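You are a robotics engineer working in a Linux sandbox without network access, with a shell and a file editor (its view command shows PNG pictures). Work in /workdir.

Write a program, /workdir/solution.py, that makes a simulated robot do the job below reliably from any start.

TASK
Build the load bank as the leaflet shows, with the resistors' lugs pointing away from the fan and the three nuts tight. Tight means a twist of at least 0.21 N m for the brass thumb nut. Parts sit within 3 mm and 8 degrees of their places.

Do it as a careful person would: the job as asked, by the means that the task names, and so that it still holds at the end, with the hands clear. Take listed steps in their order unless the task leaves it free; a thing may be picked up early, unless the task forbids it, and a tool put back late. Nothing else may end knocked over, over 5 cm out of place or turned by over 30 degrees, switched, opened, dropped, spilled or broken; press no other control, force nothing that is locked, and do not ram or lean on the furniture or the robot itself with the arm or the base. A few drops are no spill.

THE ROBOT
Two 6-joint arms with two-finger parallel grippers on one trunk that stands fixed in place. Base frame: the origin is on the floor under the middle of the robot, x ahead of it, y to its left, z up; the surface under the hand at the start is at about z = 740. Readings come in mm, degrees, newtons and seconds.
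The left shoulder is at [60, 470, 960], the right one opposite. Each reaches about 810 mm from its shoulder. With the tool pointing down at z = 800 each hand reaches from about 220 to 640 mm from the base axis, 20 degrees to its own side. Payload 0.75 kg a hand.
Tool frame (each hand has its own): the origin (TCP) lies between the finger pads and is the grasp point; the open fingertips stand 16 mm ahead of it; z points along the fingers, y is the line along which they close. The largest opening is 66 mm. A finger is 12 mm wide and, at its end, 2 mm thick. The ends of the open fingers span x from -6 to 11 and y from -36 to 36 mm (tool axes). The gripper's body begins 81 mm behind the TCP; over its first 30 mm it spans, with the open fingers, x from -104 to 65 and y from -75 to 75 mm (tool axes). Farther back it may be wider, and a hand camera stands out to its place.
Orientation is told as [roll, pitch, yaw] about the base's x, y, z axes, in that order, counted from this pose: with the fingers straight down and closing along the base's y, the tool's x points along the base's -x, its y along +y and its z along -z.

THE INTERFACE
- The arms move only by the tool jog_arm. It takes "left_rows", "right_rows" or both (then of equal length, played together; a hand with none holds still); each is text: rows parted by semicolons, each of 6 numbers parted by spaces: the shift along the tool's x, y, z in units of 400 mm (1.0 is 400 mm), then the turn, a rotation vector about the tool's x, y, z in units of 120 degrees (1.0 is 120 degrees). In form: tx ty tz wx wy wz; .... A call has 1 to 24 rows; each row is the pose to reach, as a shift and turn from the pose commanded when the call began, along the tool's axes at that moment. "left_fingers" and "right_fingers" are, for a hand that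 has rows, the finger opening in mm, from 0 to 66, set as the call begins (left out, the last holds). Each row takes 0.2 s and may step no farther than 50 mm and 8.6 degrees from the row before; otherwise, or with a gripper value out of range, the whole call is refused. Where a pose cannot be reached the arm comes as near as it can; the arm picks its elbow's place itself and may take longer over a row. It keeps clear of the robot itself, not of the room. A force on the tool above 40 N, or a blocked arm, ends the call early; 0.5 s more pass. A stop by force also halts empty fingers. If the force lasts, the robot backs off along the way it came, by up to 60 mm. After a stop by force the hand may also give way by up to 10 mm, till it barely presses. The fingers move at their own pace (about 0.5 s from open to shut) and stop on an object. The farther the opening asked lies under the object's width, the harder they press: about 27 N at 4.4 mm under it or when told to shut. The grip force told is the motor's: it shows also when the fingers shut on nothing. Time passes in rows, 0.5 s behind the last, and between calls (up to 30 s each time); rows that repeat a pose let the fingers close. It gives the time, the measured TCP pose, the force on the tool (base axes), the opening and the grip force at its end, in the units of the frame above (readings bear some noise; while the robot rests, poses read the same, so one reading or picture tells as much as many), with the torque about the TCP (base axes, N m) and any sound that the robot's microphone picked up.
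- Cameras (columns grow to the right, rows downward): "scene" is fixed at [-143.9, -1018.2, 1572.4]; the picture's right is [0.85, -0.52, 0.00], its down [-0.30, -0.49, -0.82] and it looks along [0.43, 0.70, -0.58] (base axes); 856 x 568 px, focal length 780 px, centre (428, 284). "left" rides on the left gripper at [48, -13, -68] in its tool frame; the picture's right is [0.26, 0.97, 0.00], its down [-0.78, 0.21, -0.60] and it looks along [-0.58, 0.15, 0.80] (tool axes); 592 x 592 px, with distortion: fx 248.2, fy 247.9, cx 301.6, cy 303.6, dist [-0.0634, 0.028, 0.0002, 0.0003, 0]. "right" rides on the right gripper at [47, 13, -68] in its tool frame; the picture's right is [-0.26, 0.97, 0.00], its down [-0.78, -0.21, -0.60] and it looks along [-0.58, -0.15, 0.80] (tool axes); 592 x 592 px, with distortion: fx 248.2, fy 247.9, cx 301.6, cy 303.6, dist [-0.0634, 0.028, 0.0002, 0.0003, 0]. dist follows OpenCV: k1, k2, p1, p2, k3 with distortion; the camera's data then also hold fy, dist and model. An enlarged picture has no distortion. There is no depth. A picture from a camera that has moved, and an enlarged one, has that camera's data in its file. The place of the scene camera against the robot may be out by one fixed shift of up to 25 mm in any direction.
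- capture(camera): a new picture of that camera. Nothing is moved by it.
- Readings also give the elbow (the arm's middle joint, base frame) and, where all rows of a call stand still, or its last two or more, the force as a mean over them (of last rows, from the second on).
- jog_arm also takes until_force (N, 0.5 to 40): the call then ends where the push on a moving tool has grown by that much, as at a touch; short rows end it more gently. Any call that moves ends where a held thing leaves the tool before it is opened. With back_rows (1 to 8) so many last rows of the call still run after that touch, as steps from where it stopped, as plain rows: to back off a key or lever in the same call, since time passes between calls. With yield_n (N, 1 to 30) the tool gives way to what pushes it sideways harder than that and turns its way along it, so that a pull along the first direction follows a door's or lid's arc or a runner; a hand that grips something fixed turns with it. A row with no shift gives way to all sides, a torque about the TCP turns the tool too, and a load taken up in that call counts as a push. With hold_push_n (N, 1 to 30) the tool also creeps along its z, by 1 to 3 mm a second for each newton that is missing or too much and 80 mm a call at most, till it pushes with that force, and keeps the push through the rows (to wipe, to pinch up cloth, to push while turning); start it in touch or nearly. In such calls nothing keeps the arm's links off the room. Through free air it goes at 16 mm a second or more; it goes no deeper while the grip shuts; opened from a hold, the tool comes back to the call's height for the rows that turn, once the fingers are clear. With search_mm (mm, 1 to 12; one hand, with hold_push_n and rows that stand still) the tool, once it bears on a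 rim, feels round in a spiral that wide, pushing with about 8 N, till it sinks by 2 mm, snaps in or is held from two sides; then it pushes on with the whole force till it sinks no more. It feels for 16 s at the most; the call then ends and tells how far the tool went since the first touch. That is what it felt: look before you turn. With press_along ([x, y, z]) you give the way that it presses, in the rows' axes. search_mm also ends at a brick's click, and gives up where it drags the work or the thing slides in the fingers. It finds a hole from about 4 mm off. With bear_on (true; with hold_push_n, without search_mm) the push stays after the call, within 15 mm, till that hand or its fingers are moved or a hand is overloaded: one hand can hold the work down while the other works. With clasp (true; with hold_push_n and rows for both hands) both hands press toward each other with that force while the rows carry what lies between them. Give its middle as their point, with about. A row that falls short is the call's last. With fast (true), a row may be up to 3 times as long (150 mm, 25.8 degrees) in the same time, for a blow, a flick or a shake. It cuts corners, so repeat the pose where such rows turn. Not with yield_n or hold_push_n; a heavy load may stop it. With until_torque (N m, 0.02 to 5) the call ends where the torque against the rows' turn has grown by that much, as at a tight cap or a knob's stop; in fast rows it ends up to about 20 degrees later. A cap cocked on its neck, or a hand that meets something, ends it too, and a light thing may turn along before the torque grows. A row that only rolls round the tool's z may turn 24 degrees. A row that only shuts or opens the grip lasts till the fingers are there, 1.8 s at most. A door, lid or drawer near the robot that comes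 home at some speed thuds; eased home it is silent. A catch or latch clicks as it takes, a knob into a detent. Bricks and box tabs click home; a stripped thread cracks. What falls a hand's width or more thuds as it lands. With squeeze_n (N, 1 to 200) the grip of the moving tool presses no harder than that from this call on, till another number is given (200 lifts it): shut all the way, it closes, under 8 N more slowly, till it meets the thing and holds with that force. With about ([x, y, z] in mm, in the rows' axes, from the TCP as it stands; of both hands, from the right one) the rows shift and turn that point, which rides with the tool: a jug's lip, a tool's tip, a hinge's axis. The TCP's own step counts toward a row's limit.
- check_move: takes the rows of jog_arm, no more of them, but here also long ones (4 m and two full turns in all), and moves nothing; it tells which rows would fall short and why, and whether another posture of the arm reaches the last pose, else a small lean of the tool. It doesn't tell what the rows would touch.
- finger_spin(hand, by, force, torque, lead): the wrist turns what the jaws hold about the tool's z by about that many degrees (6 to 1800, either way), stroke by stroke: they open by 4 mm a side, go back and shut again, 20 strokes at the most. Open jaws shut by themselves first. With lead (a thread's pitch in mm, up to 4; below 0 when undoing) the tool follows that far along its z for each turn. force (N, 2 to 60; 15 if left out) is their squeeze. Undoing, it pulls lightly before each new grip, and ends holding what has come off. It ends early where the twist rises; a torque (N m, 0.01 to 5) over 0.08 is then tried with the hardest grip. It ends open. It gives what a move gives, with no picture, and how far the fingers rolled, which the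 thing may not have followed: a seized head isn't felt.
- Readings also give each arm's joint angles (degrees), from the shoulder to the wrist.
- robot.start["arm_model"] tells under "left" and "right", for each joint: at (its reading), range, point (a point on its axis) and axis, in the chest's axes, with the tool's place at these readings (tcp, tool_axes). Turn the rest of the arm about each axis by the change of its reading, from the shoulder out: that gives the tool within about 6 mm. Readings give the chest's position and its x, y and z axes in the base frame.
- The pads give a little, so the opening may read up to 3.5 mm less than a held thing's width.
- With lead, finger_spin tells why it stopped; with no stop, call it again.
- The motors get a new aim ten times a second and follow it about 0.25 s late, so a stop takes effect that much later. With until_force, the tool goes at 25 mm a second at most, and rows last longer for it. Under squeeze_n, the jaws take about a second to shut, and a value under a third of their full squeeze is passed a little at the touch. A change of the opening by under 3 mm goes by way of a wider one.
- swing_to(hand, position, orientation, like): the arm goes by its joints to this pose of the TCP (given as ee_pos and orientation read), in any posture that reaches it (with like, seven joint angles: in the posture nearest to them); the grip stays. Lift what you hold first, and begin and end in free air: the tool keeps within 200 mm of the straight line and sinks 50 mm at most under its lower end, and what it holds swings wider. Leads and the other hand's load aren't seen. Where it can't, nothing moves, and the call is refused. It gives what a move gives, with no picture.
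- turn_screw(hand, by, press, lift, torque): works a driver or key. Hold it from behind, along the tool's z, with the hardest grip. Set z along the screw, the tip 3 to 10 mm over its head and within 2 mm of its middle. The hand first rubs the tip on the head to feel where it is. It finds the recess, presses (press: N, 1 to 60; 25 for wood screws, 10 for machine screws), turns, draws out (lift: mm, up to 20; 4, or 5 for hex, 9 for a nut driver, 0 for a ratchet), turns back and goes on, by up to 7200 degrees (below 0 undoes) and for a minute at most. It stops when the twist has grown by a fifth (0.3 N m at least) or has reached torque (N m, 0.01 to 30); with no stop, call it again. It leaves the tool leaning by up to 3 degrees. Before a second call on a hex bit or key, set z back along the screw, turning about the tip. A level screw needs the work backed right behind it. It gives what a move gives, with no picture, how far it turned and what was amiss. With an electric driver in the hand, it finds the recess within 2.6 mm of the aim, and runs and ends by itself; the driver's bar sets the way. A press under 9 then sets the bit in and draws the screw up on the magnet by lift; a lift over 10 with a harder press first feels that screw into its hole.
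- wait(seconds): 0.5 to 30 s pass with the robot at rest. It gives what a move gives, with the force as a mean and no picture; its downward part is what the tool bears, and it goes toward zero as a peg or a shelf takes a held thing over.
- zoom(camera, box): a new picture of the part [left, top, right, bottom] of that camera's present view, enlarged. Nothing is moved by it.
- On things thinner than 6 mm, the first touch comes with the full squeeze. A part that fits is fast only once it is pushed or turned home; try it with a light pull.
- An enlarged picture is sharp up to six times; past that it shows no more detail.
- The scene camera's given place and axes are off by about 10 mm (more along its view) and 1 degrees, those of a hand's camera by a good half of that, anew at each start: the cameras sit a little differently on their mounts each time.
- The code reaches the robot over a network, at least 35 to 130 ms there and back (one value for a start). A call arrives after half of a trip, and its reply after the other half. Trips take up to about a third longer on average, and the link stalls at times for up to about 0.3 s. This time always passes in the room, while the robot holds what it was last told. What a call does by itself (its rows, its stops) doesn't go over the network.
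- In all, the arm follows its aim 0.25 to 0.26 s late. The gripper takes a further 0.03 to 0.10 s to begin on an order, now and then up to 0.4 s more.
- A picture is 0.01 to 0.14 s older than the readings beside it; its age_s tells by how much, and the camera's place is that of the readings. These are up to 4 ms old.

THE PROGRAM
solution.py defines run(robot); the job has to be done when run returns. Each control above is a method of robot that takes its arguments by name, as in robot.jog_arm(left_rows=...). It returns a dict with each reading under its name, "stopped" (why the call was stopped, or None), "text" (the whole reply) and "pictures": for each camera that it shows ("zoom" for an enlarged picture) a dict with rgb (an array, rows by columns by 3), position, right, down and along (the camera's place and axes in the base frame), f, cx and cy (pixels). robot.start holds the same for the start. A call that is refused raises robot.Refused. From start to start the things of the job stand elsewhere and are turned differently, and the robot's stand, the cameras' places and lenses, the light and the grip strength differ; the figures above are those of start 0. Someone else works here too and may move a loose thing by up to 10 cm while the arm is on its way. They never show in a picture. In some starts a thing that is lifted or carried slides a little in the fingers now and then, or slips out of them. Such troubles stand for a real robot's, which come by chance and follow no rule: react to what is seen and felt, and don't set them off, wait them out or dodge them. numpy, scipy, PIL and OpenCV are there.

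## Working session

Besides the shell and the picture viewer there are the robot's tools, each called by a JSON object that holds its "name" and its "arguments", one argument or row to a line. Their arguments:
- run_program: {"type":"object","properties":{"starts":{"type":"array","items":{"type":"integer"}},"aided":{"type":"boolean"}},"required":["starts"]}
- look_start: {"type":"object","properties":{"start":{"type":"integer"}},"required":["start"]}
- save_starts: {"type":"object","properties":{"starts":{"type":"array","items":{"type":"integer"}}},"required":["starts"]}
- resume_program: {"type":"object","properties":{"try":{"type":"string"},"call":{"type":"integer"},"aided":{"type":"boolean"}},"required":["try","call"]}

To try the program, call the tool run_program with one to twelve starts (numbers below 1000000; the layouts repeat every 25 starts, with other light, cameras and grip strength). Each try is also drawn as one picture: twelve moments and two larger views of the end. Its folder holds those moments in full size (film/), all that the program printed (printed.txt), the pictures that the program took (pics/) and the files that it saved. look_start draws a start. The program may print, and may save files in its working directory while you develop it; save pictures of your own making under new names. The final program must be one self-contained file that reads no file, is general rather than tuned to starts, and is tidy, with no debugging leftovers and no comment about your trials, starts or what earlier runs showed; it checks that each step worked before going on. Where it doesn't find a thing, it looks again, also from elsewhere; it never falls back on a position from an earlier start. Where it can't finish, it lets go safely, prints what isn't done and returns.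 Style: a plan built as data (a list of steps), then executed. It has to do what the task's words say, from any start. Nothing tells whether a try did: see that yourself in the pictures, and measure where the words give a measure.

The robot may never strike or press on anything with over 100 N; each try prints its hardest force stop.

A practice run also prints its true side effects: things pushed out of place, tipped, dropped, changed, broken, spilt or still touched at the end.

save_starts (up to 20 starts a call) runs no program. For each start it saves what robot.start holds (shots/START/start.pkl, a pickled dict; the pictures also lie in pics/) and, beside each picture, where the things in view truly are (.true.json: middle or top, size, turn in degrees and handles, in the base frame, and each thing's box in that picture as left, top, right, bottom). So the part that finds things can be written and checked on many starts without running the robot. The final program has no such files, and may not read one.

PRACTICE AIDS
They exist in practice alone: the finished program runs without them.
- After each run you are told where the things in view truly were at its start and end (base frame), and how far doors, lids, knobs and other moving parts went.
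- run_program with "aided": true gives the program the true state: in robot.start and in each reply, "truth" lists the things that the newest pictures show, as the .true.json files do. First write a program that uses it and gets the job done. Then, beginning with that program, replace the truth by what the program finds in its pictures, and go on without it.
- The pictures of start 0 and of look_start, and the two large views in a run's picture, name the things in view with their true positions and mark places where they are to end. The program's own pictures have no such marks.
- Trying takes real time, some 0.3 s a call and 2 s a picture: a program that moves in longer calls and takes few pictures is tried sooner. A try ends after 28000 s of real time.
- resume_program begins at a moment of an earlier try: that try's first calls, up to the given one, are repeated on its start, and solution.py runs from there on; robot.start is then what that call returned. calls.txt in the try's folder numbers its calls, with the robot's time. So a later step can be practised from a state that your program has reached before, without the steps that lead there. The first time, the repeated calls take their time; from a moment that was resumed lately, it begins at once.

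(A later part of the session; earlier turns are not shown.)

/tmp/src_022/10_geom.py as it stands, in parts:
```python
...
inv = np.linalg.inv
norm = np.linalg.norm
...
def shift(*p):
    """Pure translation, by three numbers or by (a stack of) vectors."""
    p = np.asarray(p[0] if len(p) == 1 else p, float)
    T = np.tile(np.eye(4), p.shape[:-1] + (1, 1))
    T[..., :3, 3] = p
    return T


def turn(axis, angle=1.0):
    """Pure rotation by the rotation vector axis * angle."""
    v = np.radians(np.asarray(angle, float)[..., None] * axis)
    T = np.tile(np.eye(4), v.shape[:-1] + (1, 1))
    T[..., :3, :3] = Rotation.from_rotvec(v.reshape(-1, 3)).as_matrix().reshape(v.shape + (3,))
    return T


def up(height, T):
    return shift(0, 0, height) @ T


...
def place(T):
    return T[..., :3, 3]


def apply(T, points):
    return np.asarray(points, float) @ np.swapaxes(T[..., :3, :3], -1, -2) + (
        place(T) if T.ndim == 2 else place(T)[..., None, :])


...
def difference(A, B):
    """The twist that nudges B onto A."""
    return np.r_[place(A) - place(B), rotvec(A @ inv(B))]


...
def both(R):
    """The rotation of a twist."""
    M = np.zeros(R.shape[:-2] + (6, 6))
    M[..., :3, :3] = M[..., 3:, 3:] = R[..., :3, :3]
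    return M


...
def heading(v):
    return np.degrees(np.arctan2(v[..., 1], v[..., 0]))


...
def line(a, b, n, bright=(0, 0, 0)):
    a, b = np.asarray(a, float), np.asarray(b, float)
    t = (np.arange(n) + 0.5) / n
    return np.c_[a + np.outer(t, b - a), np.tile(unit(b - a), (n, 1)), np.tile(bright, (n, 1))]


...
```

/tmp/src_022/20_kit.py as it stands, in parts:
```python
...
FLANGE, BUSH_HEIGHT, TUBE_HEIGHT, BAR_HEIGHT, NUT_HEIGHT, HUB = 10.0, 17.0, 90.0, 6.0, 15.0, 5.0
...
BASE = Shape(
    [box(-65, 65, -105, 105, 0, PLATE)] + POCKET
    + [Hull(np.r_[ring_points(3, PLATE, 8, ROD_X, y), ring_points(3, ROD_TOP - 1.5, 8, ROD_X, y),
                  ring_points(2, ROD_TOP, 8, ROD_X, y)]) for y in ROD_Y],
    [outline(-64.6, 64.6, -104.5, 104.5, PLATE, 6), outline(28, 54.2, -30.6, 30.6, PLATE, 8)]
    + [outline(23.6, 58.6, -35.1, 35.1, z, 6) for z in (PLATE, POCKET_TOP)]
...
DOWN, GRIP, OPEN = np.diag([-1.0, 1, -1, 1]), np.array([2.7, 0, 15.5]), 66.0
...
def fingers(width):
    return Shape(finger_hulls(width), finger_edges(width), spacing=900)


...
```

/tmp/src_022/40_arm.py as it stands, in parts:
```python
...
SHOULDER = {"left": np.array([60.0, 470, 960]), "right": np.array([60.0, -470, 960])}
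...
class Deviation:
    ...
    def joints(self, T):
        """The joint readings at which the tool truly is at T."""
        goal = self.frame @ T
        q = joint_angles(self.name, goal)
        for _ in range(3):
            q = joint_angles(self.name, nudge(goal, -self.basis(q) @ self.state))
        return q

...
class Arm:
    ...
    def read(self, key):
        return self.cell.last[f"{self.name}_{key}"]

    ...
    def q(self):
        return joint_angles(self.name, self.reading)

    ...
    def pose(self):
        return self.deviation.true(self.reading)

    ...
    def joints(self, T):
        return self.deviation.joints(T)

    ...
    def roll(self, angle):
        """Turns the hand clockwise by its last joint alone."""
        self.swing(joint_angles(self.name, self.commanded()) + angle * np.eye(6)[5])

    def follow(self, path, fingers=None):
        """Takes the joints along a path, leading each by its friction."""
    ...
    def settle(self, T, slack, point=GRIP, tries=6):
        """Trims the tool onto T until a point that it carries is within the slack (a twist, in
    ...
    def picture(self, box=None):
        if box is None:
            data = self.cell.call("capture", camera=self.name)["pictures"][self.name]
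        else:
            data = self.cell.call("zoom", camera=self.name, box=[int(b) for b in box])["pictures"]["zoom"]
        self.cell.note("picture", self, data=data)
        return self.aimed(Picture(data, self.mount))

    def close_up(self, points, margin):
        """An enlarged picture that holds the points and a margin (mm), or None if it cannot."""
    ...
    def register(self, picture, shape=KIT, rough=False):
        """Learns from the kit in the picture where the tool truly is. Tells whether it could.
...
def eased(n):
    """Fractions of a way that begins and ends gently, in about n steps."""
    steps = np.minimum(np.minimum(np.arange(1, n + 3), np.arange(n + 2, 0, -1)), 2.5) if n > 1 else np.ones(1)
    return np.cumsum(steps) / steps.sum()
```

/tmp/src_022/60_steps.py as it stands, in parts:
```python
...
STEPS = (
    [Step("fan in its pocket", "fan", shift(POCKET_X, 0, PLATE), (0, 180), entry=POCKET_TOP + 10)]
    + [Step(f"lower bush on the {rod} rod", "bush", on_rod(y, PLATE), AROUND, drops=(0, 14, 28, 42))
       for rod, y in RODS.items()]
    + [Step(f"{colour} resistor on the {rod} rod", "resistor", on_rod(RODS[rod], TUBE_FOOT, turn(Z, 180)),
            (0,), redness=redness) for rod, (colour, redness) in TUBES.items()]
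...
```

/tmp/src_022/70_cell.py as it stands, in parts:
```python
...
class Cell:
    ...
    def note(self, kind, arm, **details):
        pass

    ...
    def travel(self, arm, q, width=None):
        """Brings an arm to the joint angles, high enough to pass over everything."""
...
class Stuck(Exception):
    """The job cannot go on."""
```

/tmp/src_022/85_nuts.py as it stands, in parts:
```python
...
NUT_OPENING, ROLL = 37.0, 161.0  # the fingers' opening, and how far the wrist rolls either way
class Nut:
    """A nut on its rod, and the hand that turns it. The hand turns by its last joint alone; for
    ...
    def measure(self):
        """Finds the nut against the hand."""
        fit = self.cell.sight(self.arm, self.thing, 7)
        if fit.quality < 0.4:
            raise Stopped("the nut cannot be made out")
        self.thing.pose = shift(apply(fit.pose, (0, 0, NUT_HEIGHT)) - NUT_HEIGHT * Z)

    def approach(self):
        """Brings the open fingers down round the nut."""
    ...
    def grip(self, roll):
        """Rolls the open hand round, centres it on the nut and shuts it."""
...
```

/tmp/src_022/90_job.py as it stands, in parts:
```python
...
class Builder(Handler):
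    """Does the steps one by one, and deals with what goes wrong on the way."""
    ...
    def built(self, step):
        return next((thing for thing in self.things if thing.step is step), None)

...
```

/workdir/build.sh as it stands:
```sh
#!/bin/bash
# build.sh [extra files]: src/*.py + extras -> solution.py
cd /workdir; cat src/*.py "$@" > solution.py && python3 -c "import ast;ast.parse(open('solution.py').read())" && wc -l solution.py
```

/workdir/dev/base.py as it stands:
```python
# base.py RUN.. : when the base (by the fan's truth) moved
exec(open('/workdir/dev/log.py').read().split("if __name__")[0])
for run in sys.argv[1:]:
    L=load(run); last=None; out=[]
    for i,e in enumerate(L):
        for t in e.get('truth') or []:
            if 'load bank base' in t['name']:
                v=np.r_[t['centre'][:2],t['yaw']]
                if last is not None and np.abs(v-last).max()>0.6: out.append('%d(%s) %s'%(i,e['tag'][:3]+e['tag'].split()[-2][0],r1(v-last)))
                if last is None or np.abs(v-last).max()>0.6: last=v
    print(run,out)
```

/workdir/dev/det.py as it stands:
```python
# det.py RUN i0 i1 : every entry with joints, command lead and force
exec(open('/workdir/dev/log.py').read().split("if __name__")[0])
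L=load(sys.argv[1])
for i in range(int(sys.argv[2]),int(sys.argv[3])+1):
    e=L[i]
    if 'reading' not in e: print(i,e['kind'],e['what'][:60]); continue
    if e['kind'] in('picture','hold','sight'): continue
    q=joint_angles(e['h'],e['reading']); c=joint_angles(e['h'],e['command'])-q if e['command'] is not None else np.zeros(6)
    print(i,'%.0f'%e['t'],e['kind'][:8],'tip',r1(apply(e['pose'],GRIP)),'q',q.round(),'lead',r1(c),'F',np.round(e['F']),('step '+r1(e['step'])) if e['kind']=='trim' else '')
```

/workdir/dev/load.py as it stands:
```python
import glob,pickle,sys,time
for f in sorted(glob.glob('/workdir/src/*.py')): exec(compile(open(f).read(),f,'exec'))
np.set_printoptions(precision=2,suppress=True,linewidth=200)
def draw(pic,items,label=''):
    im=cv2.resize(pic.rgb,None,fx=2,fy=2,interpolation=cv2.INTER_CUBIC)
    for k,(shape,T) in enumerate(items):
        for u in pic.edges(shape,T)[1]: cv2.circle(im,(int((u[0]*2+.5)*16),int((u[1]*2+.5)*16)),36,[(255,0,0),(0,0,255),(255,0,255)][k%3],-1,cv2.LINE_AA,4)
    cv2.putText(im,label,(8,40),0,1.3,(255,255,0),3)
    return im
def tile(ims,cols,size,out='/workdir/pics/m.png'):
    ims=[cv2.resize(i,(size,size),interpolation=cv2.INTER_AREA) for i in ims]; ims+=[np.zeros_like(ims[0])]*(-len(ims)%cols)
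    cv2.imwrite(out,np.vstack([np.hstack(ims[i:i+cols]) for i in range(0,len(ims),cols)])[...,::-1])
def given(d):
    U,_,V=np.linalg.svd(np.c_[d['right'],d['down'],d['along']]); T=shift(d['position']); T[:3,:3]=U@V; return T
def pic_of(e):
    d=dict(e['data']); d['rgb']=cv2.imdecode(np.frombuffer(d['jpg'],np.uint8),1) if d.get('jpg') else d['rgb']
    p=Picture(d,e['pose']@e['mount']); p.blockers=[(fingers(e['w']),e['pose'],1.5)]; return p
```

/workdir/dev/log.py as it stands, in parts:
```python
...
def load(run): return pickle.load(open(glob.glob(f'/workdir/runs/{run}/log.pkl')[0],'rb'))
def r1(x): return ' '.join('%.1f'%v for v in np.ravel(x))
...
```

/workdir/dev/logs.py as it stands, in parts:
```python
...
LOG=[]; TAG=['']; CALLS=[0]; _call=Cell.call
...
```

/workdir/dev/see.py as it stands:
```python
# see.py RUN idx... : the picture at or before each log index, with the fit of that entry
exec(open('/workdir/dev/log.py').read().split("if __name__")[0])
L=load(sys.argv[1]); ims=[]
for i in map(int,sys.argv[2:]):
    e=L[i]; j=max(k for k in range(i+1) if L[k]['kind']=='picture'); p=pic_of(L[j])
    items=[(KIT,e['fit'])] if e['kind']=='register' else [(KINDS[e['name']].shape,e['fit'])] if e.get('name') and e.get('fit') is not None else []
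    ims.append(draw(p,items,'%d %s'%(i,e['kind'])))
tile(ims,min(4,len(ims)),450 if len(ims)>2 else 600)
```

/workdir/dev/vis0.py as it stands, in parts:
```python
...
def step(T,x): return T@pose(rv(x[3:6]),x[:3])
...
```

```bash
cd /workdir && for s in 26 28 29 30 31 33 34 36 37; do echo == $s; python3 dev/log.py 022_start$s "nut grip,stroke" | awk '/^##/{printf "\n%s %s: ",$6,$7} /nut grip/{printf "%s%s/%s ",$3,substr($6,5),substr($9,6)} /stroke/{for(i=1;i<=NF;i++) if($i=="off") printf "[%s %s %s] ",$(i+1),$(i+2),$(i+3)}' | cut -c1-420; echo; done
```

```text
== 26

left rod: r6.08/13 [-0.6 2.0 -3.7] r5.2/13 [-2.2 0.3 2.5] r4.5/13 [-2.6 0.4 2.0] r3.53/13 [-1.5 0.7 2.5] r2.55/13 [-2.2 0.6 -1.3] r1.48/13 [-0.1 -0.1 3.7] r0.71/13 [-1.3 -1.4 0.6] 
middle rod: r6.52/4 [0.2 0.6 -0.7] r5.19/4 [0.3 0.1 -2.4] r4.65/4 [0.4 1.4 -1.7] r3.83/4 [0.4 1.2 -0.1] r2.71/4 [-0.1 0.5 1.7] r2.08/4 [0.3 1.3 1.5] r0.94/4 [-0.3 0.2 0.1] 
right rod: r5.87/0 [-0.3 0.1 0.1] r5.62/0 [0.3 0.4 0.4] r4.53/0 [0.3 0.9 0.6] r3.74/0 [-0.4 -0.3 -1.4] r2.74/0 [0.2 0.2 0.5] r2.34/0 [0.0 0.3 1.4] r1.13/0 [-1.5 0.8 2.1] 

== 28

left rod: l6.69/8 [0.4 0.2 -1.2] l5.74/8 [1.1 -0.6 -4.3] l4.34/8 [0.1 -0.1 -1.4] l3.44/8 [0.7 -0.4 0.9] l2.57/8 [-0.1 -0.1 -0.7] l1.81/8 [0.2 0.1 1.1] l0.88/8 [-0.7 0.2 -0.2] 
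middle rod: r6.42/6 [0.2 0.5 -3.2] r4.68/6 [0.9 0.7 -4.7] r4.12/6 [0.0 0.4 0.8] r3.79/6 [-0.1 0.7 2.0] r2.42/6 [0.3 0.8 -0.3] r1.69/6 [0.4 1.0 2.2] r0.68/6 [-0.5 -0.3 -0.9] 
right rod: r5.92/0 [0.2 1.1 0.8] r5.55/0 [0.0 0.4 -1.8] r4.29/0 [0.1 0.7 -0.7] r4.1/0 [-0.1 0.5 -0.2] r2.47/0 [0.5 1.1 -1.4] r1.78/0 [-0.5 -0.8 -0.3] r0.81/0 [0.3 0.5 0.7] r0.12/0 [0.4 -0.3 1.5] 
left rod: l0.89/8 [0.3 -1.0 0.9] 
middle rod: r1.05/6 [-0.1 -0.1 0.3] 

== 29

left rod: r6.21/3 [-0.2 0.1 -2.7] r5.43/3 [-0.1 0.4 -2.9] r4.43/3 [0.2 -0.1 -0.6] r3.61/3 [0.1 1.0 0.3] r2.83/3 [0.1 1.3 0.9] r1.86/3 [0.2 0.7 1.6] r0.66/3 [-1.5 0.0 0.9] 
middle rod: r6.93/0 [-0.3 0.3 -0.6] r5.49/0 [0.2 0.6 -1.8] r4.08/0 [0.3 0.5 0.0] r3.79/0 [0.2 0.5 0.6] r2.62/0 [0.7 1.0 -0.1] r1.75/0 [0.2 0.7 1.4] r0.94/0 [-0.4 0.2 0.4] 
right rod: r5.79/0 [0.1 0.6 -0.0] r5.43/0 [0.4 0.6 -0.5] r4.52/0 [0.7 0.7 0.6] r3.64/0 [0.5 0.8 1.4] r2.77/0 [-0.1 0.3 0.3] r1.91/0 [0.1 -0.1 0.4] r0.88/0 [0.2 0.9 0.2] 
left rod: r0.74/3 [0.6 0.0 -0.9] 
middle rod: r0.61/0 [0.8 -0.1 1.2] 

== 30

left rod: r6.41/2 [0.1 0.7 -3.4] r5.21/2 [-0.2 0.2 -1.3] r4.57/2 [-0.4 0.1 -1.0] r3.07/2 [0.2 0.6 -0.4] r2.61/2 [-0.3 0.2 -0.4] r1.63/2 [0.1 1.0 -2.8] r0.13/2 [-1.1 -0.0 -0.3] 
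middle rod: r6.6/0 [-0.1 0.7 -1.3] r5.43/0 [-0.1 0.5 -1.1] r4.61/0 [0.3 1.4 -0.1] r3.49/0 [0.5 1.1 1.1] r3.07/0 [0.3 1.0 -1.5] r1.91/0 [-0.3 0.4 -0.0] r0.97/0 [-1.0 0.9 1.4] 
right rod: r5.8/0 [0.0 0.4 -1.0] r5.26/0 [-0.5 0.0 -0.3] r4.28/0 [-0.1 0.4 1.3] r3.36/0 [0.1 0.5 -1.3] r2.54/0 [0.0 0.7 -0.1] r1.98/0 [-0.3 0.5 0.6] r0.17/0 [-1.2 1.0 1.0] 
left rod: r0.41/2 [-0.3 0.4 0.6] 
middle rod: r0.78/0 [0.9 -0.6 -2.4] 

== 31

left rod: r6.85/7 [0.0 1.2 -3.7] r5.72/7 [0.7 1.4 -3.9] r4.79/7 [0.2 1.2 1.9] r4.15/7 [0.0 1.1 -0.7] r2.96/7 [-0.0 1.0 -0.6] r2.12/7 [0.1 1.1 0.9] r1.08/7 [-1.2 -0.6 -1.1] 
middle rod: r6.93/1 [0.6 1.0 0.2] r5.69/1 [0.4 1.1 -0.9] r4.75/1 [0.4 0.6 -1.1] r3.59/1 [0.4 0.8 0.5] r2.32/1 [0.7 0.5 -1.1] r2.31/1 [0.3 0.9 -1.0] r1.41/1 [-0.4 -0.3 0.1] r0.39/1 [0.9 0.0 0.8] 
right rod: r6.01/0 [0.2 0.5 -1.0] r5.6/0 [-0.2 0.5 -1.3] r4.63/0 [0.3 0.8 -0.2] r3.62/0 [0.4 1.0 1.2] r2.68/0 [0.1 0.6 -0.5] r1.96/0 [0.1 0.7 0.5] r0.74/0 [-0.5 0.7 0.1] 
left rod: r0.75/7 [0.8 0.2 0.8] 
middle rod: r0.45/1 [-0.9 0.5 -2.3] 

== 33

left rod: r6.44/3 [0.5 0.5 -1.9] r5.58/3 [0.4 0.9 -0.3] r4.67/3 [0.2 0.8 1.0] r3.96/3 [-0.5 0.3 -1.1] r3.11/3 [0.2 0.7 -0.1] r2.11/3 [0.0 0.5 1.9] r1.12/3 [-0.9 0.3 -0.7] 
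middle rod: r6.65/0 [0.3 0.7 -0.5] r5.6/0 [0.4 1.0 -0.7] r4.88/0 [0.3 0.8 0.1] r3.89/0 [0.9 0.9 -1.5] r2.88/0 [0.6 0.9 0.2] r1.98/0 [0.2 0.7 -0.6] r1.15/0 [-1.2 0.4 -0.1] 
right rod: r5.98/0 [0.7 0.9 -1.7] r5.43/0 [0.2 0.6 -0.6] r4.53/0 [0.6 1.1 0.3] r4.02/0 [0.3 0.8 0.9] r2.51/0 [0.5 0.7 -0.9] r1.99/0 [0.1 1.0 -0.4] r0.95/0 [-1.1 1.0 1.6] 
left rod: r0.42/2 [0.1 0.3 0.8] 
middle rod: r0.95/0 [-0.4 0.1 -0.5] 

== 34

left rod: r6.35/8 [0.2 0.4 -4.4] r5.05/8 [0.6 1.2 -1.4] r4.44/8 [-0.3 1.3 -0.5] r3.64/8 [0.1 1.2 1.2] r2.73/8 [-0.4 0.1 2.1] r1.78/8 [0.2 0.8 2.9] r0.86/8 [-1.8 0.5 1.4] 
middle rod: r6.49/2 [-0.5 0.4 -0.2] r5.46/2 [0.1 0.7 -1.1] r4.16/2 [0.2 0.9 -1.7] r3.48/2 [0.3 1.3 -0.6] r2.15/2 [0.1 0.6 -0.7] r1.78/2 [-0.1 0.6 -0.6] r0.88/2 [-1.6 0.3 0.8] 
right rod: r5.94/0 [-0.2 0.7 1.0] r5.26/0 [0.0 0.6 -1.3] r4.55/0 [-0.2 0.4 -0.7] r3.32/0 [0.1 0.6 0.6] r2.57/0 [0.3 1.1 1.7] r1.82/0 [-0.2 -0.1 -1.6] r0.7/0 [-0.3 -0.2 0.5] 
left rod: r0.59/7 [0.9 0.6 1.4] 
middle rod: r0.91/1 [1.9 -0.4 -0.7] 

== 36

left rod: r6.61/9 [0.5 1.0 -7.1] r5.02/9 [0.3 0.7 -5.0] r3.71/9 [0.6 0.9 1.2] r3.49/9 [-0.2 0.6 2.2] r2.08/9 [0.2 0.7 0.1] r1.26/9 [0.2 0.2 -0.6] r0.48/9 [0.3 -0.4 2.3] r0.44/9 [5.7 -1.2 1.1] 
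middle rod: r6.82/1 [0.1 0.6 -0.5] r5.05/1 [0.2 0.6 0.8] r4.58/1 [-0.2 0.4 1.0] r3.57/1 [0.0 0.9 -0.0] r3.0/1 [-0.1 0.7 0.1] r1.79/1 [0.2 0.9 -0.8] r0.68/1 [-1.4 0.2 0.5] 
right rod: r5.96/0 [0.0 0.7 -0.3] r5.51/0 [0.1 1.0 -0.0] r4.49/0 [0.2 0.7 1.1] r3.63/0 [-0.0 0.5 0.1] r2.99/0 [0.2 0.8 0.9] r1.67/0 [0.3 0.8 0.8] r0.96/0 [-1.1 1.2 1.4] r0.11/0 [0.8 -0.1 0.8] 
left rod: r-0.15/8 [-0.0 0.3 -0.1] 
middle rod: r0.71/1 [2.7 -3.3 0.6] 

== 37

left rod: r6.59/7 [-2.0 0.6 0.2] r5.18/7 [0.5 0.8 -1.9] r3.69/7 [-1.1 1.0 -1.8] r3.61/7 [-0.1 0.9 -0.0] r2.58/7 [0.2 0.8 0.9] r1.96/7 [0.1 1.0 0.8] r0.88/7 [-1.2 -0.0 1.0] 
middle rod: r7.27/0 [0.1 0.3 -2.9] r5.59/0 [-0.0 0.2 -2.2] r4.82/0 [0.5 0.4 -0.1] r3.73/0 [-0.1 0.0 0.5] r2.83/0 [0.7 1.0 0.2] r1.79/0 [0.1 0.4 1.3] r1.03/0 [-1.2 0.5 -0.8] 
right rod: r5.82/0 [0.1 0.2 1.5] r5.8/0 [-0.3 -0.2 -0.7] r4.24/0 [-0.7 -0.1 0.4] r4.08/0 [0.7 0.6 0.2] r2.92/0 [0.0 0.2 0.8] r1.94/0 [-0.1 0.2 -1.2] r1.07/0 [0.1 0.5 0.6] 
left rod: r0.72/6 [0.2 0.0 -0.1] 
middle rod: r0.62/0 [1.5 -1.2 1.5] 
```

```bash
cd /workdir && python3 dev/det.py 022_start27 940 1000 | cut -c1-190; python3 dev/see.py 022_start27 944 956 974 993
```

```text
941 832 follow tip -26.6 0.8 152.5 q [ -47.   49.   42.   -0.   71. -164.] lead -0.0 -0.4 -0.5 0.0 0.2 -0.2 F [-10.  10.   2.] 
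942 833 trim tip -26.9 1.0 141.2 q [ -47.   50.   42.   -0.   71. -163.] lead 0.0 -0.3 -0.7 -0.0 -0.1 -0.0 F [-10.  10.   0.] step 0.0 1.0 0.0 0.0 -0.3 0.0
943 833 plunge tip -26.9 1.0 141.2 q [ -47.   50.   42.   -0.   71. -163.] lead 0.0 -0.3 -0.7 -0.0 -0.1 -0.0 F [-10.  10.   0.] 
944 834 trim tip -27.5 1.2 140.9 q [ -47.   50.   42.   -0.   71. -164.] lead -0.0 -1.8 -0.4 0.1 -0.2 -0.2 F [-10.  11.  -5.] step 0.0 0.0 -0.0 -0.0 -0.0 -0.0
947 835 trim tip -22.9 -2.7 139.3 q [ -47.   50.   42.   -0.   69. -163.] lead -0.0 -0.4 -0.3 0.3 -0.5 -0.0 F [-8.  8.  2.] step 0.0 0.4 0.0 0.2 -1.8 0.0
948 836 trim tip -22.5 -2.4 138.5 q [ -47.   50.   42.    0.   69. -164.] lead 0.0 -1.8 -0.5 -0.2 0.0 0.1 F [ 5. -5. -1.] step 0.0 0.0 0.0 0.0 0.0 0.0
949 837 nut grip tip -23.2 -2.9 140.7 q [ -47.   50.   42.   -0.   70. -164.] lead 0.0 -1.8 -0.2 0.1 -0.3 0.1 F [-2.  0.  0.] 
950 838 trim tip -22.7 -3.3 140.2 q [ -47.   51.   42.   -0.   70. -164.] lead 0.0 -0.4 -0.3 -0.0 0.1 0.2 F [ 11. -13.  13.] step 0.0 0.2 0.0 0.0 0.0 0.0
951 838 plunge tip -22.7 -3.3 140.2 q [ -47.   51.   42.   -0.   70. -164.] lead 0.0 -0.4 -0.3 -0.0 0.1 0.2 F [ 11. -13.  13.] 
952 845 stroke tip -19.8 -3.0 133.1 q [-47.  51.  41.   0.  69. 158.] lead 0.1 -1.3 0.2 -0.3 0.4 0.5 F [ 15. -16.   4.] 
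953 851 trim tip -22.9 -2.3 134.9 q [ -47.   51.   41.    0.   70. -163.] lead -0.1 -1.7 -0.2 0.0 -0.2 -0.4 F [ 2. -3.  0.] step 0.0 -0.0 -0.0 -0.0 0.0 -321.7
956 852 trim tip -22.5 -3.0 140.7 q [ -47.   51.   41.    0.   70. -164.] lead 0.0 -2.9 -0.7 -0.3 0.2 0.1 F [ 21. -23.   1.] step 0.0 -0.3 0.0 -0.2 0.0 -0.6
957 853 trim tip -22.3 -2.1 137.6 q [ -47.   51.   41.    0.   70. -164.] lead -0.0 -0.4 -0.6 -0.2 0.1 0.0 F [-16.  19.  -3.] step 0.0 0.2 0.0 0.0 0.0 0.0
958 854 trim tip -23.1 -2.5 138.0 q [ -47.   51.   41.    0.   70. -164.] lead -0.0 -1.9 -0.1 -0.3 -0.4 0.2 F [-10.  11.  -4.] step 0.0 0.0 0.0 -0.3 0.0 0.3
959 855 trim tip -22.8 -2.7 139.0 q [ -47.   51.   41.   -0.   70. -164.] lead -0.0 -1.8 -0.3 0.1 -0.1 -0.1 F [ 4. -5. -1.] step 0.0 0.0 0.0 0.0 0.0 0.0
960 856 nut grip tip -23.0 -2.9 139.1 q [ -47.   51.   41.   -0.   70. -164.] lead -0.0 -1.8 -0.2 0.2 -0.2 -0.2 F [-4.  3. -1.] 
961 event stopped (left hand): the held thing left the tool; the comma
962 860 follow tip -36.0 -3.8 182.6 q [-48.  50.  35.   0.  78. -91.] lead 0.1 -3.3 -0.5 -0.0 0.1 0.1 F [ 2. -1. -8.] 
963 860 travel tip -36.0 -3.8 182.6 q [-48.  50.  35.   0.  78. -91.] lead 0.1 -3.3 -0.5 -0.0 0.1 0.1 F [ 2. -1. -8.] 
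964 863 follow tip -29.3 3.4 173.9 q [ -47.   47.   41.   -0.   74. -163.] lead 0.1 -3.3 0.4 0.0 -0.5 -0.2 F [  9. -10.  -2.] 
966 863 register tip -29.3 3.4 173.9 q [ -47.   47.   41.   -0.   74. -163.] lead 0.1 -3.3 0.4 0.0 -0.5 -0.2 F [  9. -10.  -2.] 
969 865 follow tip -25.0 -0.2 153.7 q [ -47.   50.   41.    0.   72. -164.] lead -0.1 -0.4 -0.8 0.1 -0.0 0.1 F [-17.  19.  -3.] 
970 866 trim tip -25.5 0.4 139.7 q [ -47.   51.   41.    0.   72. -164.] lead -0.0 -0.3 -0.6 -0.0 -0.3 0.0 F [-10.  10.   1.] step 0.0 1.3 0.0 0.0 -0.3 0.0
971 866 plunge tip -25.5 0.4 139.7 q [ -47.   51.   41.    0.   72. -164.] lead -0.0 -0.3 -0.6 -0.0 -0.3 0.0 F [-10.  10.   1.] 
972 867 trim tip -25.6 0.5 138.1 q [ -47.   51.   41.    0.   72. -163.] lead -0.0 -1.9 -0.6 0.1 0.1 0.1 F [-9. 10. -5.] step 0.0 0.0 -0.0 -0.0 -0.0 0.2
975 868 trim tip -22.9 -2.4 139.4 q [ -47.   51.   41.    0.   70. -164.] lead 0.0 -1.7 -0.5 -0.0 -0.4 -0.2 F [-1.  0. -1.] step 0.0 0.0 0.0 0.0 -1.2 -0.3
976 868 trim tip -22.7 -2.7 138.5 q [ -47.   51.   41.    0.   70. -164.] lead 0.0 -1.9 -0.4 -0.0 0.0 0.1 F [ 15. -16.   2.] step 0.0 0.0 0.0 0.0 0.0 0.0
977 870 nut grip tip -23.5 -2.3 137.7 q [ -47.   51.   41.    0.   71. -164.] lead 0.1 -2.1 -0.2 -0.1 -0.3 0.2 F [-20.  21.  -7.] 
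978 event stopped (left hand): the held thing left the tool; the comma
979 875 follow tip -35.6 -1.5 177.0 q [-48.  48.  39.   0.  75. -84.] lead -0.0 -3.3 -0.4 -0.1 0.0 -0.0 F [ 1. -1. -8.] 
980 875 travel tip -35.6 -1.5 177.0 q [-48.  48.  39.   0.  75. -84.] lead -0.0 -3.3 -0.4 -0.1 0.0 -0.0 F [ 1. -1. -8.] 
981 878 follow tip -30.1 4.0 174.4 q [ -47.   47.   41.   -0.   74. -163.] lead 0.1 -2.8 -0.4 -0.0 -0.1 -0.3 F [ 5. -7. -4.] 
983 878 register tip -30.1 4.0 174.4 q [ -47.   47.   41.   -0.   74. -163.] lead 0.1 -2.8 -0.4 -0.0 -0.1 -0.3 F [ 5. -7. -4.] 
986 880 follow tip -24.1 -0.5 158.6 q [ -47.   49.   41.    0.   72. -164.] lead -0.2 0.0 -0.9 0.1 0.3 0.0 F [0. 1. 4.] 
987 881 trim tip -27.0 0.2 153.2 q [ -47.   49.   41.   -0.   72. -163.] lead 0.0 -0.4 -0.6 -0.0 0.3 0.2 F [-15.  16.  -3.] step 0.0 0.4 0.0 -0.2 0.5 0.3
988 881 trim tip -26.7 -0.8 143.3 q [ -47.   50.   41.   -0.   71. -163.] lead 0.0 -0.1 -0.6 0.1 0.1 -0.1 F [ 3. -3.  6.] step 0.0 1.2 0.0 0.0 -0.3 0.0
989 881 plunge tip -26.7 -0.8 143.3 q [ -47.   50.   41.   -0.   71. -163.] lead 0.0 -0.1 -0.6 0.1 0.1 -0.1 F [ 3. -3.  6.] 
990 882 trim tip -27.1 -0.5 142.4 q [ -47.   50.   42.   -0.   71. -164.] lead 0.0 -1.8 -0.6 -0.1 -0.0 -0.0 F [-9.  8. -6.] step -0.0 0.0 -0.0 0.0 -0.0 -0.2
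993 883 trim tip -22.3 -1.0 137.1 q [ -47.   51.   41.    0.   70. -164.] lead -0.0 -0.6 -0.2 -0.1 -0.6 0.0 F [-14.  17.  -0.] step 0.0 0.5 0.0 0.4 -1.4 0.0
994 884 trim tip -23.0 -2.6 137.1 q [ -47.   51.   41.    0.   70. -164.] lead 0.0 -1.8 -0.5 -0.4 -0.2 0.4 F [ 0. -1. -1.] step 0.0 0.0 0.0 -0.5 -0.2 0.5
997 885 trim tip -23.1 -2.7 136.5 q [ -47.   51.   42.    0.   70. -163.] lead -0.0 -1.8 -0.6 0.0 0.1 -0.1 F [ 14. -16.   2.] step 0.0 0.0 0.0 0.0 0.0 0.0
998 886 nut grip tip -23.1 -2.2 135.8 q [ -47.   51.   42.    0.   70. -164.] lead -0.0 -1.8 -0.7 -0.0 0.1 -0.0 F [-14.  16.  -4.] 
999 event stopped (left hand): the force on the tool passed its limit 
1000 895 follow tip -25.2 12.2 175.1 q [-47.  50.  36.  -0.  78.  90.] lead -0.1 -3.3 -0.5 -0.2 0.1 -0.1 F [ 1. -2. -8.] 
```

View /workdir/pics/m.png

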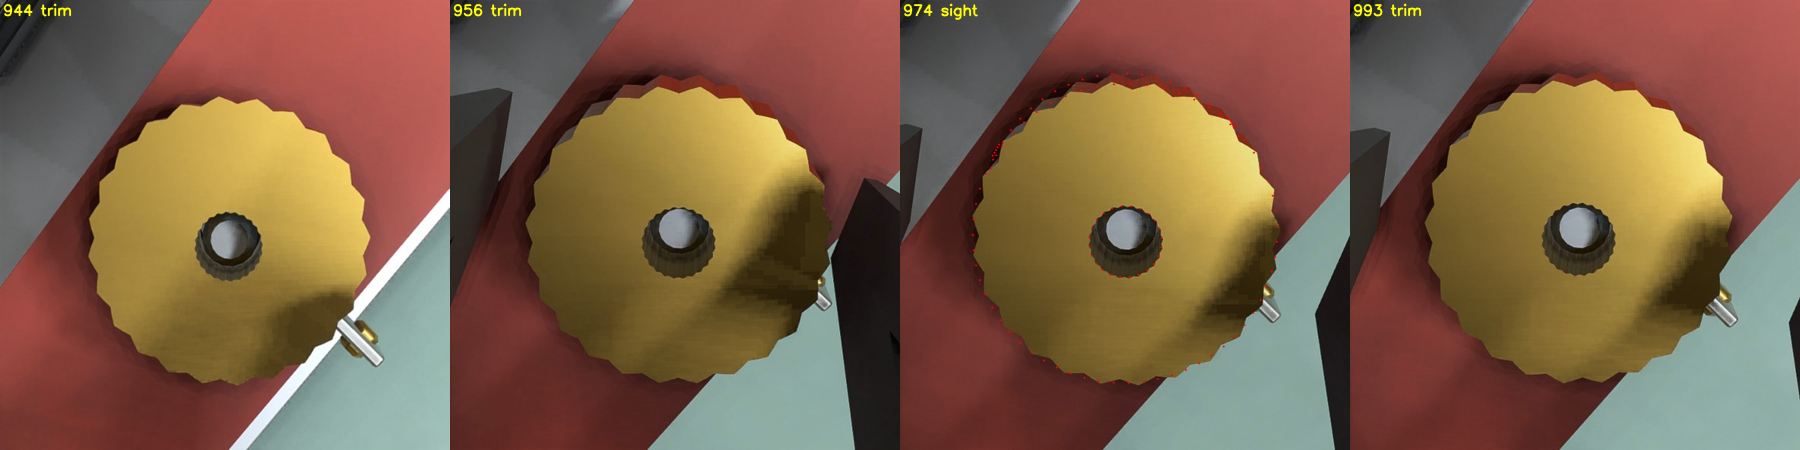

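```bash
cd /workdir && cat dev/mkstate.py && cat > dev/e20.py <<'EOF'

class Cone(Nut):
    LEAN,SPAN,OPENING=38,50,42
    def __init__(self,cell,thing,arm=None):
        Nut.__init__(self,cell,thing); self.lean=self.LEAN
        self.arm=arm or min(cell.arms,key=lambda a:norm(thing.middle-apply(inv(a.deviation.frame),SHOULDER[a.name])))
        self.away=heading(thing.middle-apply(inv(self.arm.deviation.frame),SHOULDER[self.arm.name]))
    def tool(self,angle):
        middle=place(self.thing.pose)+(HUB+NUT_HEIGHT)/2*Z
        return shift(middle)@turn(Z,self.away-angle)@turn(Y,-self.lean)@DOWN@shift(2.0*Z-GRIP)
    def wind(self,a,b,step=7):
        n=int(abs(b-a)/step)+1
        self.arm.follow(self.arm.joints(np.array([self.tool(x) for x in a+(b-a)*(eased(n) if n>3 else np.arange(1,n+1)/n)])))
    def say(self,what,angle):
        arm=self.arm; d=both(turn(Z,self.away-angle)).T@difference(arm.pose@shift(GRIP),self.tool(angle)@shift(GRIP))
        t=[t for t in (LOG[max(i for i,e in enumerate(LOG) if e['kind']=='picture')]['truth'] or []) ]
        nut=min([x for x in t if 'nut' in x['name']],key=lambda x:norm(np.array(x['centre'])-apply(arm.deviation.frame,self.thing.middle)),default=None)
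        self.cell.note('cone',arm,what=what,angle=angle,off=d,twist=arm.twist,gap=self.gap,nut=nut and np.r_[nut['centre'],nut['yaw']],elbow=arm.q[2])
    def screw(self):
        arm,cell,S=self.arm,self.cell,self.SPAN
        cell.travel(arm,arm.joints(up(30,self.tool(-S))),self.OPENING+4)
        arm.register(arm.picture(),BASE); self.measure()
        arm.line(up(14,self.tool(-S))); arm.settle(up(14,self.tool(-S)),(2,2,3,1.5,1.5,5),tries=4)
        arm.line(up(1,self.tool(-S)),5); hard=0
        for k in range(STROKES):
            self.measure(); self.say('seen',-S)
            arm.settle(self.tool(-S),(1.3,1.3,1.8,1.5,1.5,3),tries=5); arm.fingers(0); self.say('shut',-S)
            marks=np.linspace(-S,S,2 if self.gap>1.3 and k!=1 else 11); top=0
            for a,b in zip(marks,marks[1:]):
                self.wind(a,b); self.say('wound',b); top=max(top,arm.twist)
            arm.fingers(self.OPENING); self.say('open',S); self.wind(S,-S)
            hard+=top>0.28 and self.gap<1.3
            if hard>=2: break
        self.measure(); self.say('seen',-S); arm.line(up(25,arm.pose)); self.cell.note('nut done',arm,best=top,gap=self.gap)
        return True
STROKES=34
_Nut=Nut
def _advance(self,step,_a=Builder.advance):
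    if self.built(step):
        try: Cone(self,self.built(step)).screw()
        except Stopped as e: print('stopped',str(e)[:80])
        self.tight.add(step.title)
    else: _a(self,step)
Builder.advance=_advance
EOF
python3 dev/mkstate.py 022_start27 12 1 && ./build.sh dev/logs.py dev/state.py dev/e20.py
```

```text
import sys,base64,pickle
b=open(f'/workdir/runs/{sys.argv[1]}/state_{sys.argv[2]}.pkl','rb').read(); print('resume call',pickle.loads(b)['call'])
open('/workdir/dev/state.py','w').write('STATE=%r\nCOUNT=%s\n'%(base64.b64encode(b).decode(),sys.argv[3] if len(sys.argv)>3 else 99))
resume call 570
2494 solution.py
```

{"name": "resume_program", "arguments": {
  "try": "022_start27",
  "call": 570,
  "aided": true
}}

```text
start 27: the program ran to its end; ended at 1318 s after 387 calls; force stops 0; side effects: none; picture: runs/023_start27/film.png
truly, at the start (base frame, mm): ceramic bush middle [304.0, -83.0, 748.0], turned -160.0 degrees; ceramic bush middle [395.0, -170.0, 758.0], turned 180.0 degrees; green resistor middle [655.0, 73.0, 793.0], turned -18.0 degrees; ceramic bush middle [327.0, 330.0, 756.0], turned -129.0 degrees; ceramic bush middle [395.0, -230.0, 758.0], turned 180.0 degrees; brown resistor middle [444.0, -269.0, 793.0], turned 8.0 degrees; ceramic bush middle [656.0, 292.0, 756.0], turned 36.0 degrees; ceramic bush middle [395.0, -290.0, 758.0], turned 180.0 degrees; black resistor middle [337.0, 263.0, 793.0], turned 83.0 degrees; red tie bar middle [595.0, 260.0, 763.0], turned -90.0 degrees; cooling fan middle [549.0, -254.0, 778.0], turned -90.0 degrees; brass thumb nut middle [402.0, 26.0, 755.0], turned -174.0 degrees; brass thumb nut middle [502.0, -139.0, 755.0], turned -12.0 degrees; brass thumb nut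 middle [313.0, 31.0, 752.0], turned 78.0 degrees; load bank kit board middle [495.0, 10.0, 750.0], turned -90.0 degrees; load bank base middle [520.0, 10.0, 818.0], turned -90.0 degrees
truly, at the end (base frame, mm): ceramic bush middle [495.0, 10.0, 766.0], turned 35.0 degrees; ceramic bush middle [495.0, 10.0, 859.0], turned -60.0 degrees; green resistor middle [489.0, 73.0, 813.0], turned -91.0 degrees; ceramic bush middle [494.0, -56.0, 766.0], turned -5.0 degrees; ceramic bush middle [495.0, -56.0, 859.0], turned -60.0 degrees; brown resistor middle [488.0, 11.0, 813.0], turned -95.0 degrees; ceramic bush middle [495.0, 74.0, 766.0], turned -1.0 degrees; ceramic bush middle [495.0, 74.0, 859.0], turned -44.0 degrees; black resistor middle [488.0, -57.0, 813.0], turned -89.0 degrees; red tie bar middle [495.0, 10.0, 871.0], turned -90.0 degrees; cooling fan middle [561.0, 9.0, 788.0], turned -90.0 degrees; brass thumb nut middle [495.0, 74.0, 881.0], turned 136.0 degrees; brass thumb nut middle [502.0, -139.0, 755.0], turned -12.0 degrees; brass thumb nut middle [495.0, 9.0, 881.0], turned 177.0 degrees
steps [786] legs 1 events [] nuts [0.14]
```

```bash
cd /workdir; rm -rf runs/023*/pics; cat > dev/d2.py <<'EOF'
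exec(open('/workdir/dev/log.py').read().split("if __name__")[0])
L=load(sys.argv[1]); out=''
for e in L:
    if e['kind']!='cone': continue
    w=e['what']
    if w=='seen': print(out); out='%.0f gap%.1f yaw%s el%.0f back[%s]'%(e['t'],e['gap'],'%.0f'%e['nut'][3] if e['nut'] is not None else '?',e['elbow'],r1(e['off'][:3])); ws=[]
    elif w=='shut': out+=' w%.1f T'%e['w']
    elif w=='wound': out+=' %d'%(100*e['twist']); last=e
    elif w=='open': out+=' end[%s] w%.1f |F|%.0f'%(r1(last['off'][:3]),last['w'],norm(last['F']))
print(out)
EOF
python3 dev/d2.py 023_start27; python3 dev/base.py 023_start27
```

```text
833 gap5.6 yaw162 el54 back[0.5 0.0 -0.1] w26.9 T -10 end[0.0 -0.0 -0.3] w26.5 |F|20
843 gap5.4 yaw66 el55 back[-1.0 -0.9 0.7] w27.0 T -7 -10 -2 -11 -8 -4 -5 -4 1 -4 end[-0.6 0.1 1.1] w27.0 |F|21
860 gap5.3 yaw-35 el55 back[-0.7 0.2 0.2] w26.7 T -4 end[-0.8 -0.1 0.7] w26.4 |F|23
870 gap4.6 yaw-138 el55 back[-1.4 -0.5 1.3] w26.8 T -11 end[-0.1 0.3 2.0] w26.5 |F|20
882 gap4.3 yaw126 el54 back[-1.5 -0.2 0.5] w26.9 T -9 end[-0.6 -0.3 0.1] w27.0 |F|23
893 gap4.5 yaw28 el54 back[-0.5 -0.2 -0.0] w26.6 T -7 end[-0.8 -0.1 0.4] w26.5 |F|23
904 gap3.9 yaw-75 el55 back[-0.9 0.4 0.7] w26.6 T -9 end[-1.1 0.2 1.2] w26.6 |F|22
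914 gap3.8 yaw-174 el55 back[-1.5 -0.0 0.3] w27.1 T -9 end[-0.8 0.2 1.8] w27.2 |F|23
926 gap3.6 yaw87 el55 back[-0.6 -0.6 0.2] w26.5 T -3 end[-0.6 0.2 0.2] w26.5 |F|23
937 gap3.2 yaw-16 el54 back[-1.2 -0.6 0.3] w26.8 T -12 end[-0.9 0.2 0.8] w26.1 |F|22
948 gap2.9 yaw-114 el55 back[-0.2 -0.2 1.2] w27.4 T -9 end[-0.6 0.4 1.8] w27.0 |F|23
958 gap2.6 yaw147 el55 back[-0.8 -0.4 1.5] w26.7 T -4 end[-0.5 0.4 2.0] w26.7 |F|23
968 gap2.5 yaw44 el54 back[-0.9 -1.0 0.2] w26.8 T -10 end[-0.5 -0.2 0.3] w26.3 |F|24
979 gap2.3 yaw-54 el55 back[-0.5 -0.2 0.7] w27.0 T -4 end[-0.8 -0.1 0.6] w26.9 |F|24
990 gap1.9 yaw-152 el55 back[-1.0 -0.8 1.0] w26.5 T -6 end[-0.9 0.0 1.4] w26.7 |F|24
1000 gap1.7 yaw104 el54 back[-1.0 -1.2 0.7] w26.7 T -8 end[-0.2 -0.4 0.8] w26.5 |F|23
1011 gap1.3 yaw6 el55 back[-1.4 -0.3 0.8] w27.3 T -8 -2 -7 -8 -9 -8 -5 -13 -5 -3 end[-1.0 0.2 -0.3] w27.3 |F|22
1028 gap1.1 yaw-93 el54 back[-0.9 -0.6 0.9] w26.9 T -8 -11 -6 0 -8 -7 -3 -5 3 6 end[-0.6 -0.0 1.0] w26.9 |F|21
1045 gap0.6 yaw164 el55 back[-1.6 -0.8 0.8] w26.4 T -13 -14 -8 -9 -1 -9 -9 -2 -7 -1 end[-0.3 0.2 0.5] w26.5 |F|21
1062 gap0.3 yaw67 el55 back[-0.8 -0.1 0.2] w27.0 T -9 -8 -4 -6 -10 -8 -7 -5 -4 1 end[-0.7 0.1 0.6] w26.9 |F|22
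1078 gap-0.0 yaw-32 el55 back[-1.1 0.3 0.6] w26.7 T -12 -3 -8 -7 -10 -6 -8 -3 9 5 end[-0.9 0.0 0.8] w26.8 |F|22
1095 gap0.3 yaw-132 el55 back[-0.3 0.1 0.9] w26.3 T 0 13 10 13 11 -9 12 3 0 24 end[-0.3 0.1 1.4] w26.6 |F|21
1112 gap0.1 yaw-168 el54 back[-0.8 -0.6 1.0] w26.6 T 18 6 -1 11 4 -7 16 8 -4 20 end[-0.3 -0.0 1.1] w26.6 |F|25
1129 gap-0.1 yaw-170 el54 back[-0.5 -0.2 0.4] w26.6 T 8 12 0 8 7 -7 2 14 1 8 end[-0.0 -0.1 0.9] w26.3 |F|22
1145 gap0.4 yaw-172 el54 back[-0.9 -1.4 -0.0] w26.9 T 3 10 2 0 7 2 -1 10 0 1 end[0.5 0.1 0.7] w26.6 |F|23
1163 gap-0.3 yaw-174 el55 back[-0.3 0.0 1.2] w27.2 T -2 12 3 1 12 1 0 17 0 -2 end[0.0 0.4 1.8] w26.6 |F|21
1179 gap-0.2 yaw-175 el54 back[-0.2 -0.2 -0.2] w26.9 T -7 13 5 -13 14 2 -10 11 3 -3 end[-0.4 0.0 0.7] w26.5 |F|23
1196 gap-0.1 yaw-176 el54 back[-0.8 -0.3 0.5] w26.9 T -5 14 1 -7 14 -1 -12 18 7 0 end[-0.6 -0.0 1.2] w26.7 |F|22
1213 gap-0.3 yaw-177 el55 back[-0.9 -0.7 -0.2] w27.3 T -5 17 0 -9 16 2 -9 16 10 -2 end[0.2 0.5 0.6] w26.6 |F|23
1229 gap-0.2 yaw-178 el55 back[-0.9 -0.3 0.2] w27.2 T -8 19 6 -1 20 6 -7 16 10 6 end[-0.8 0.2 1.0] w26.9 |F|22
1246 gap-0.4 yaw-179 el55 back[-0.9 -0.4 -0.4] w27.4 T 1 17 4 -2 14 6 -7 10 12 6 end[0.2 0.1 0.7] w27.0 |F|21
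1262 gap-0.2 yaw180 el54 back[-0.7 -0.9 0.5] w27.0 T -1 11 11 -5 9 8 -2 7 12 1 end[0.1 -0.2 1.1] w26.9 |F|21
1279 gap-0.2 yaw179 el54 back[-0.3 -0.5 1.1] w26.7 T -3 2 13 -1 1 8 0 2 13 3 end[-0.4 -0.0 1.5] w27.1 |F|22
1295 gap-0.3 yaw178 el55 back[-0.9 -0.3 0.3] w27.0 T -2 1 5 1 8 13 -4 2 14 2 end[0.5 0.2 1.1] w26.9 |F|22
1312 gap-0.2 yaw177 el54 back[-1.0 -0.8 -0.5]
023_start27 ['474(nutm) 0.0 -1.0 0.0']
```

```bash
cd /workdir && cp dev/e20.py dev/e21.py && cat >> dev/e21.py <<'EOF'
def true_yaw(n):
    n.arm.close_up(n.thing.corners,7); t=LOG[-1]['truth']
    return min([x for x in t if 'nut' in x['name']],key=lambda x:norm(np.array(x['centre'])-apply(n.arm.deviation.frame,n.thing.middle)))['yaw']
def _advance(self,step):
    thing=self.built(STEPS[11]); n=Nut(self,thing); arm=n.arm
    def undo():
        n.approach(); n.grip(60); y=true_yaw(n); arm.roll(-150); print('undo from',y,'to',true_yaw(n)); arm.fingers(NUT_OPENING)
    def probe(k):
        n.grip(-60); out=[]
        for _ in range(k):
            arm.roll(6); out.append('%.0f:%d'%(true_yaw(n),100*arm.twist))
            if arm.twist>0.40: break
        print(' '.join(out)); arm.fingers(NUT_OPENING+6)
    undo(); probe(30); arm.line(up(14,arm.pose)@shift(0,0,-10))
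    undo(); arm.line(up(14,arm.pose)@shift(0,0,-10))
    global STROKES; STROKES=4
    Cone(self,thing,arm).screw(); n.approach(); probe(12); arm.line(up(14,arm.pose)@shift(0,0,-10))
    raise Stuck('done')
Builder.advance=_advance
EOF
./build.sh dev/logs.py dev/state.py dev/e21.py
```

```text
2513 solution.py
```

{"name": "resume_program", "arguments": {
  "try": "022_start27",
  "call": 570,
  "aided": true
}}

```text
start 27: the program ran to its end; ended at 977 s after 205 calls; force stops 0; side effects: none; picture: runs/024_start27/film.png
truly, at the start (base frame, mm): ceramic bush middle [304.0, -83.0, 748.0], turned -160.0 degrees; ceramic bush middle [395.0, -170.0, 758.0], turned 180.0 degrees; green resistor middle [655.0, 73.0, 793.0], turned -18.0 degrees; ceramic bush middle [327.0, 330.0, 756.0], turned -129.0 degrees; ceramic bush middle [395.0, -230.0, 758.0], turned 180.0 degrees; brown resistor middle [444.0, -269.0, 793.0], turned 8.0 degrees; ceramic bush middle [656.0, 292.0, 756.0], turned 36.0 degrees; ceramic bush middle [395.0, -290.0, 758.0], turned 180.0 degrees; black resistor middle [337.0, 263.0, 793.0], turned 83.0 degrees; red tie bar middle [595.0, 260.0, 763.0], turned -90.0 degrees; cooling fan middle [549.0, -254.0, 778.0], turned -90.0 degrees; brass thumb nut middle [402.0, 26.0, 755.0], turned -174.0 degrees; brass thumb nut middle [502.0, -139.0, 755.0], turned -12.0 degrees; brass thumb nut middle [313.0, 31.0, 752.0], turned 78.0 degrees; load bank kit board middle [495.0, 10.0, 750.0], turned -90.0 degrees; load bank base middle [520.0, 10.0, 818.0], turned -90.0 degrees
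truly, at the end (base frame, mm): ceramic bush middle [496.0, 11.0, 766.0], turned 34.0 degrees; ceramic bush middle [496.0, 11.0, 859.0], turned -61.0 degrees; green resistor middle [491.0, 75.0, 813.0], turned -91.0 degrees; ceramic bush middle [495.0, -55.0, 766.0], turned -5.0 degrees; brown resistor middle [489.0, 12.0, 813.0], turned -96.0 degrees; ceramic bush middle [497.0, 75.0, 859.0], turned -45.0 degrees; black resistor middle [488.0, -55.0, 813.0], turned -90.0 degrees; red tie bar middle [496.0, 11.0, 871.0], turned -91.0 degrees; cooling fan middle [562.0, 9.0, 788.0], turned -91.0 degrees; brass thumb nut middle [497.0, 76.0, 881.0], turned 129.0 degrees; brass thumb nut middle [502.0, -139.0, 755.0], turned -12.0 degrees; brass thumb nut middle [312.0, 31.0, 751.0], turned 79.0 degrees
undo from 136.0 to -90.0
-95:6 -101:5 -107:2 -113:3 -119:1 -125:4 -131:8 -136:6 -143:8 -148:6 -154:10 -160:7 -166:5 -171:15 -178:10 177:13 171:17 165:15 159:20 153:18 148:28 143:33 139:38 138:28 138:3 138:15 138:23 138:0 138:7 138:9
undo from 138.0 to -107.0
131:11 131:6 131:7 131:26 131:36 131:39 130:30 130:31 130:12 129:23 129:38 129:18
stuck done
steps [786] legs 0 events [] nuts [0.2]
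```

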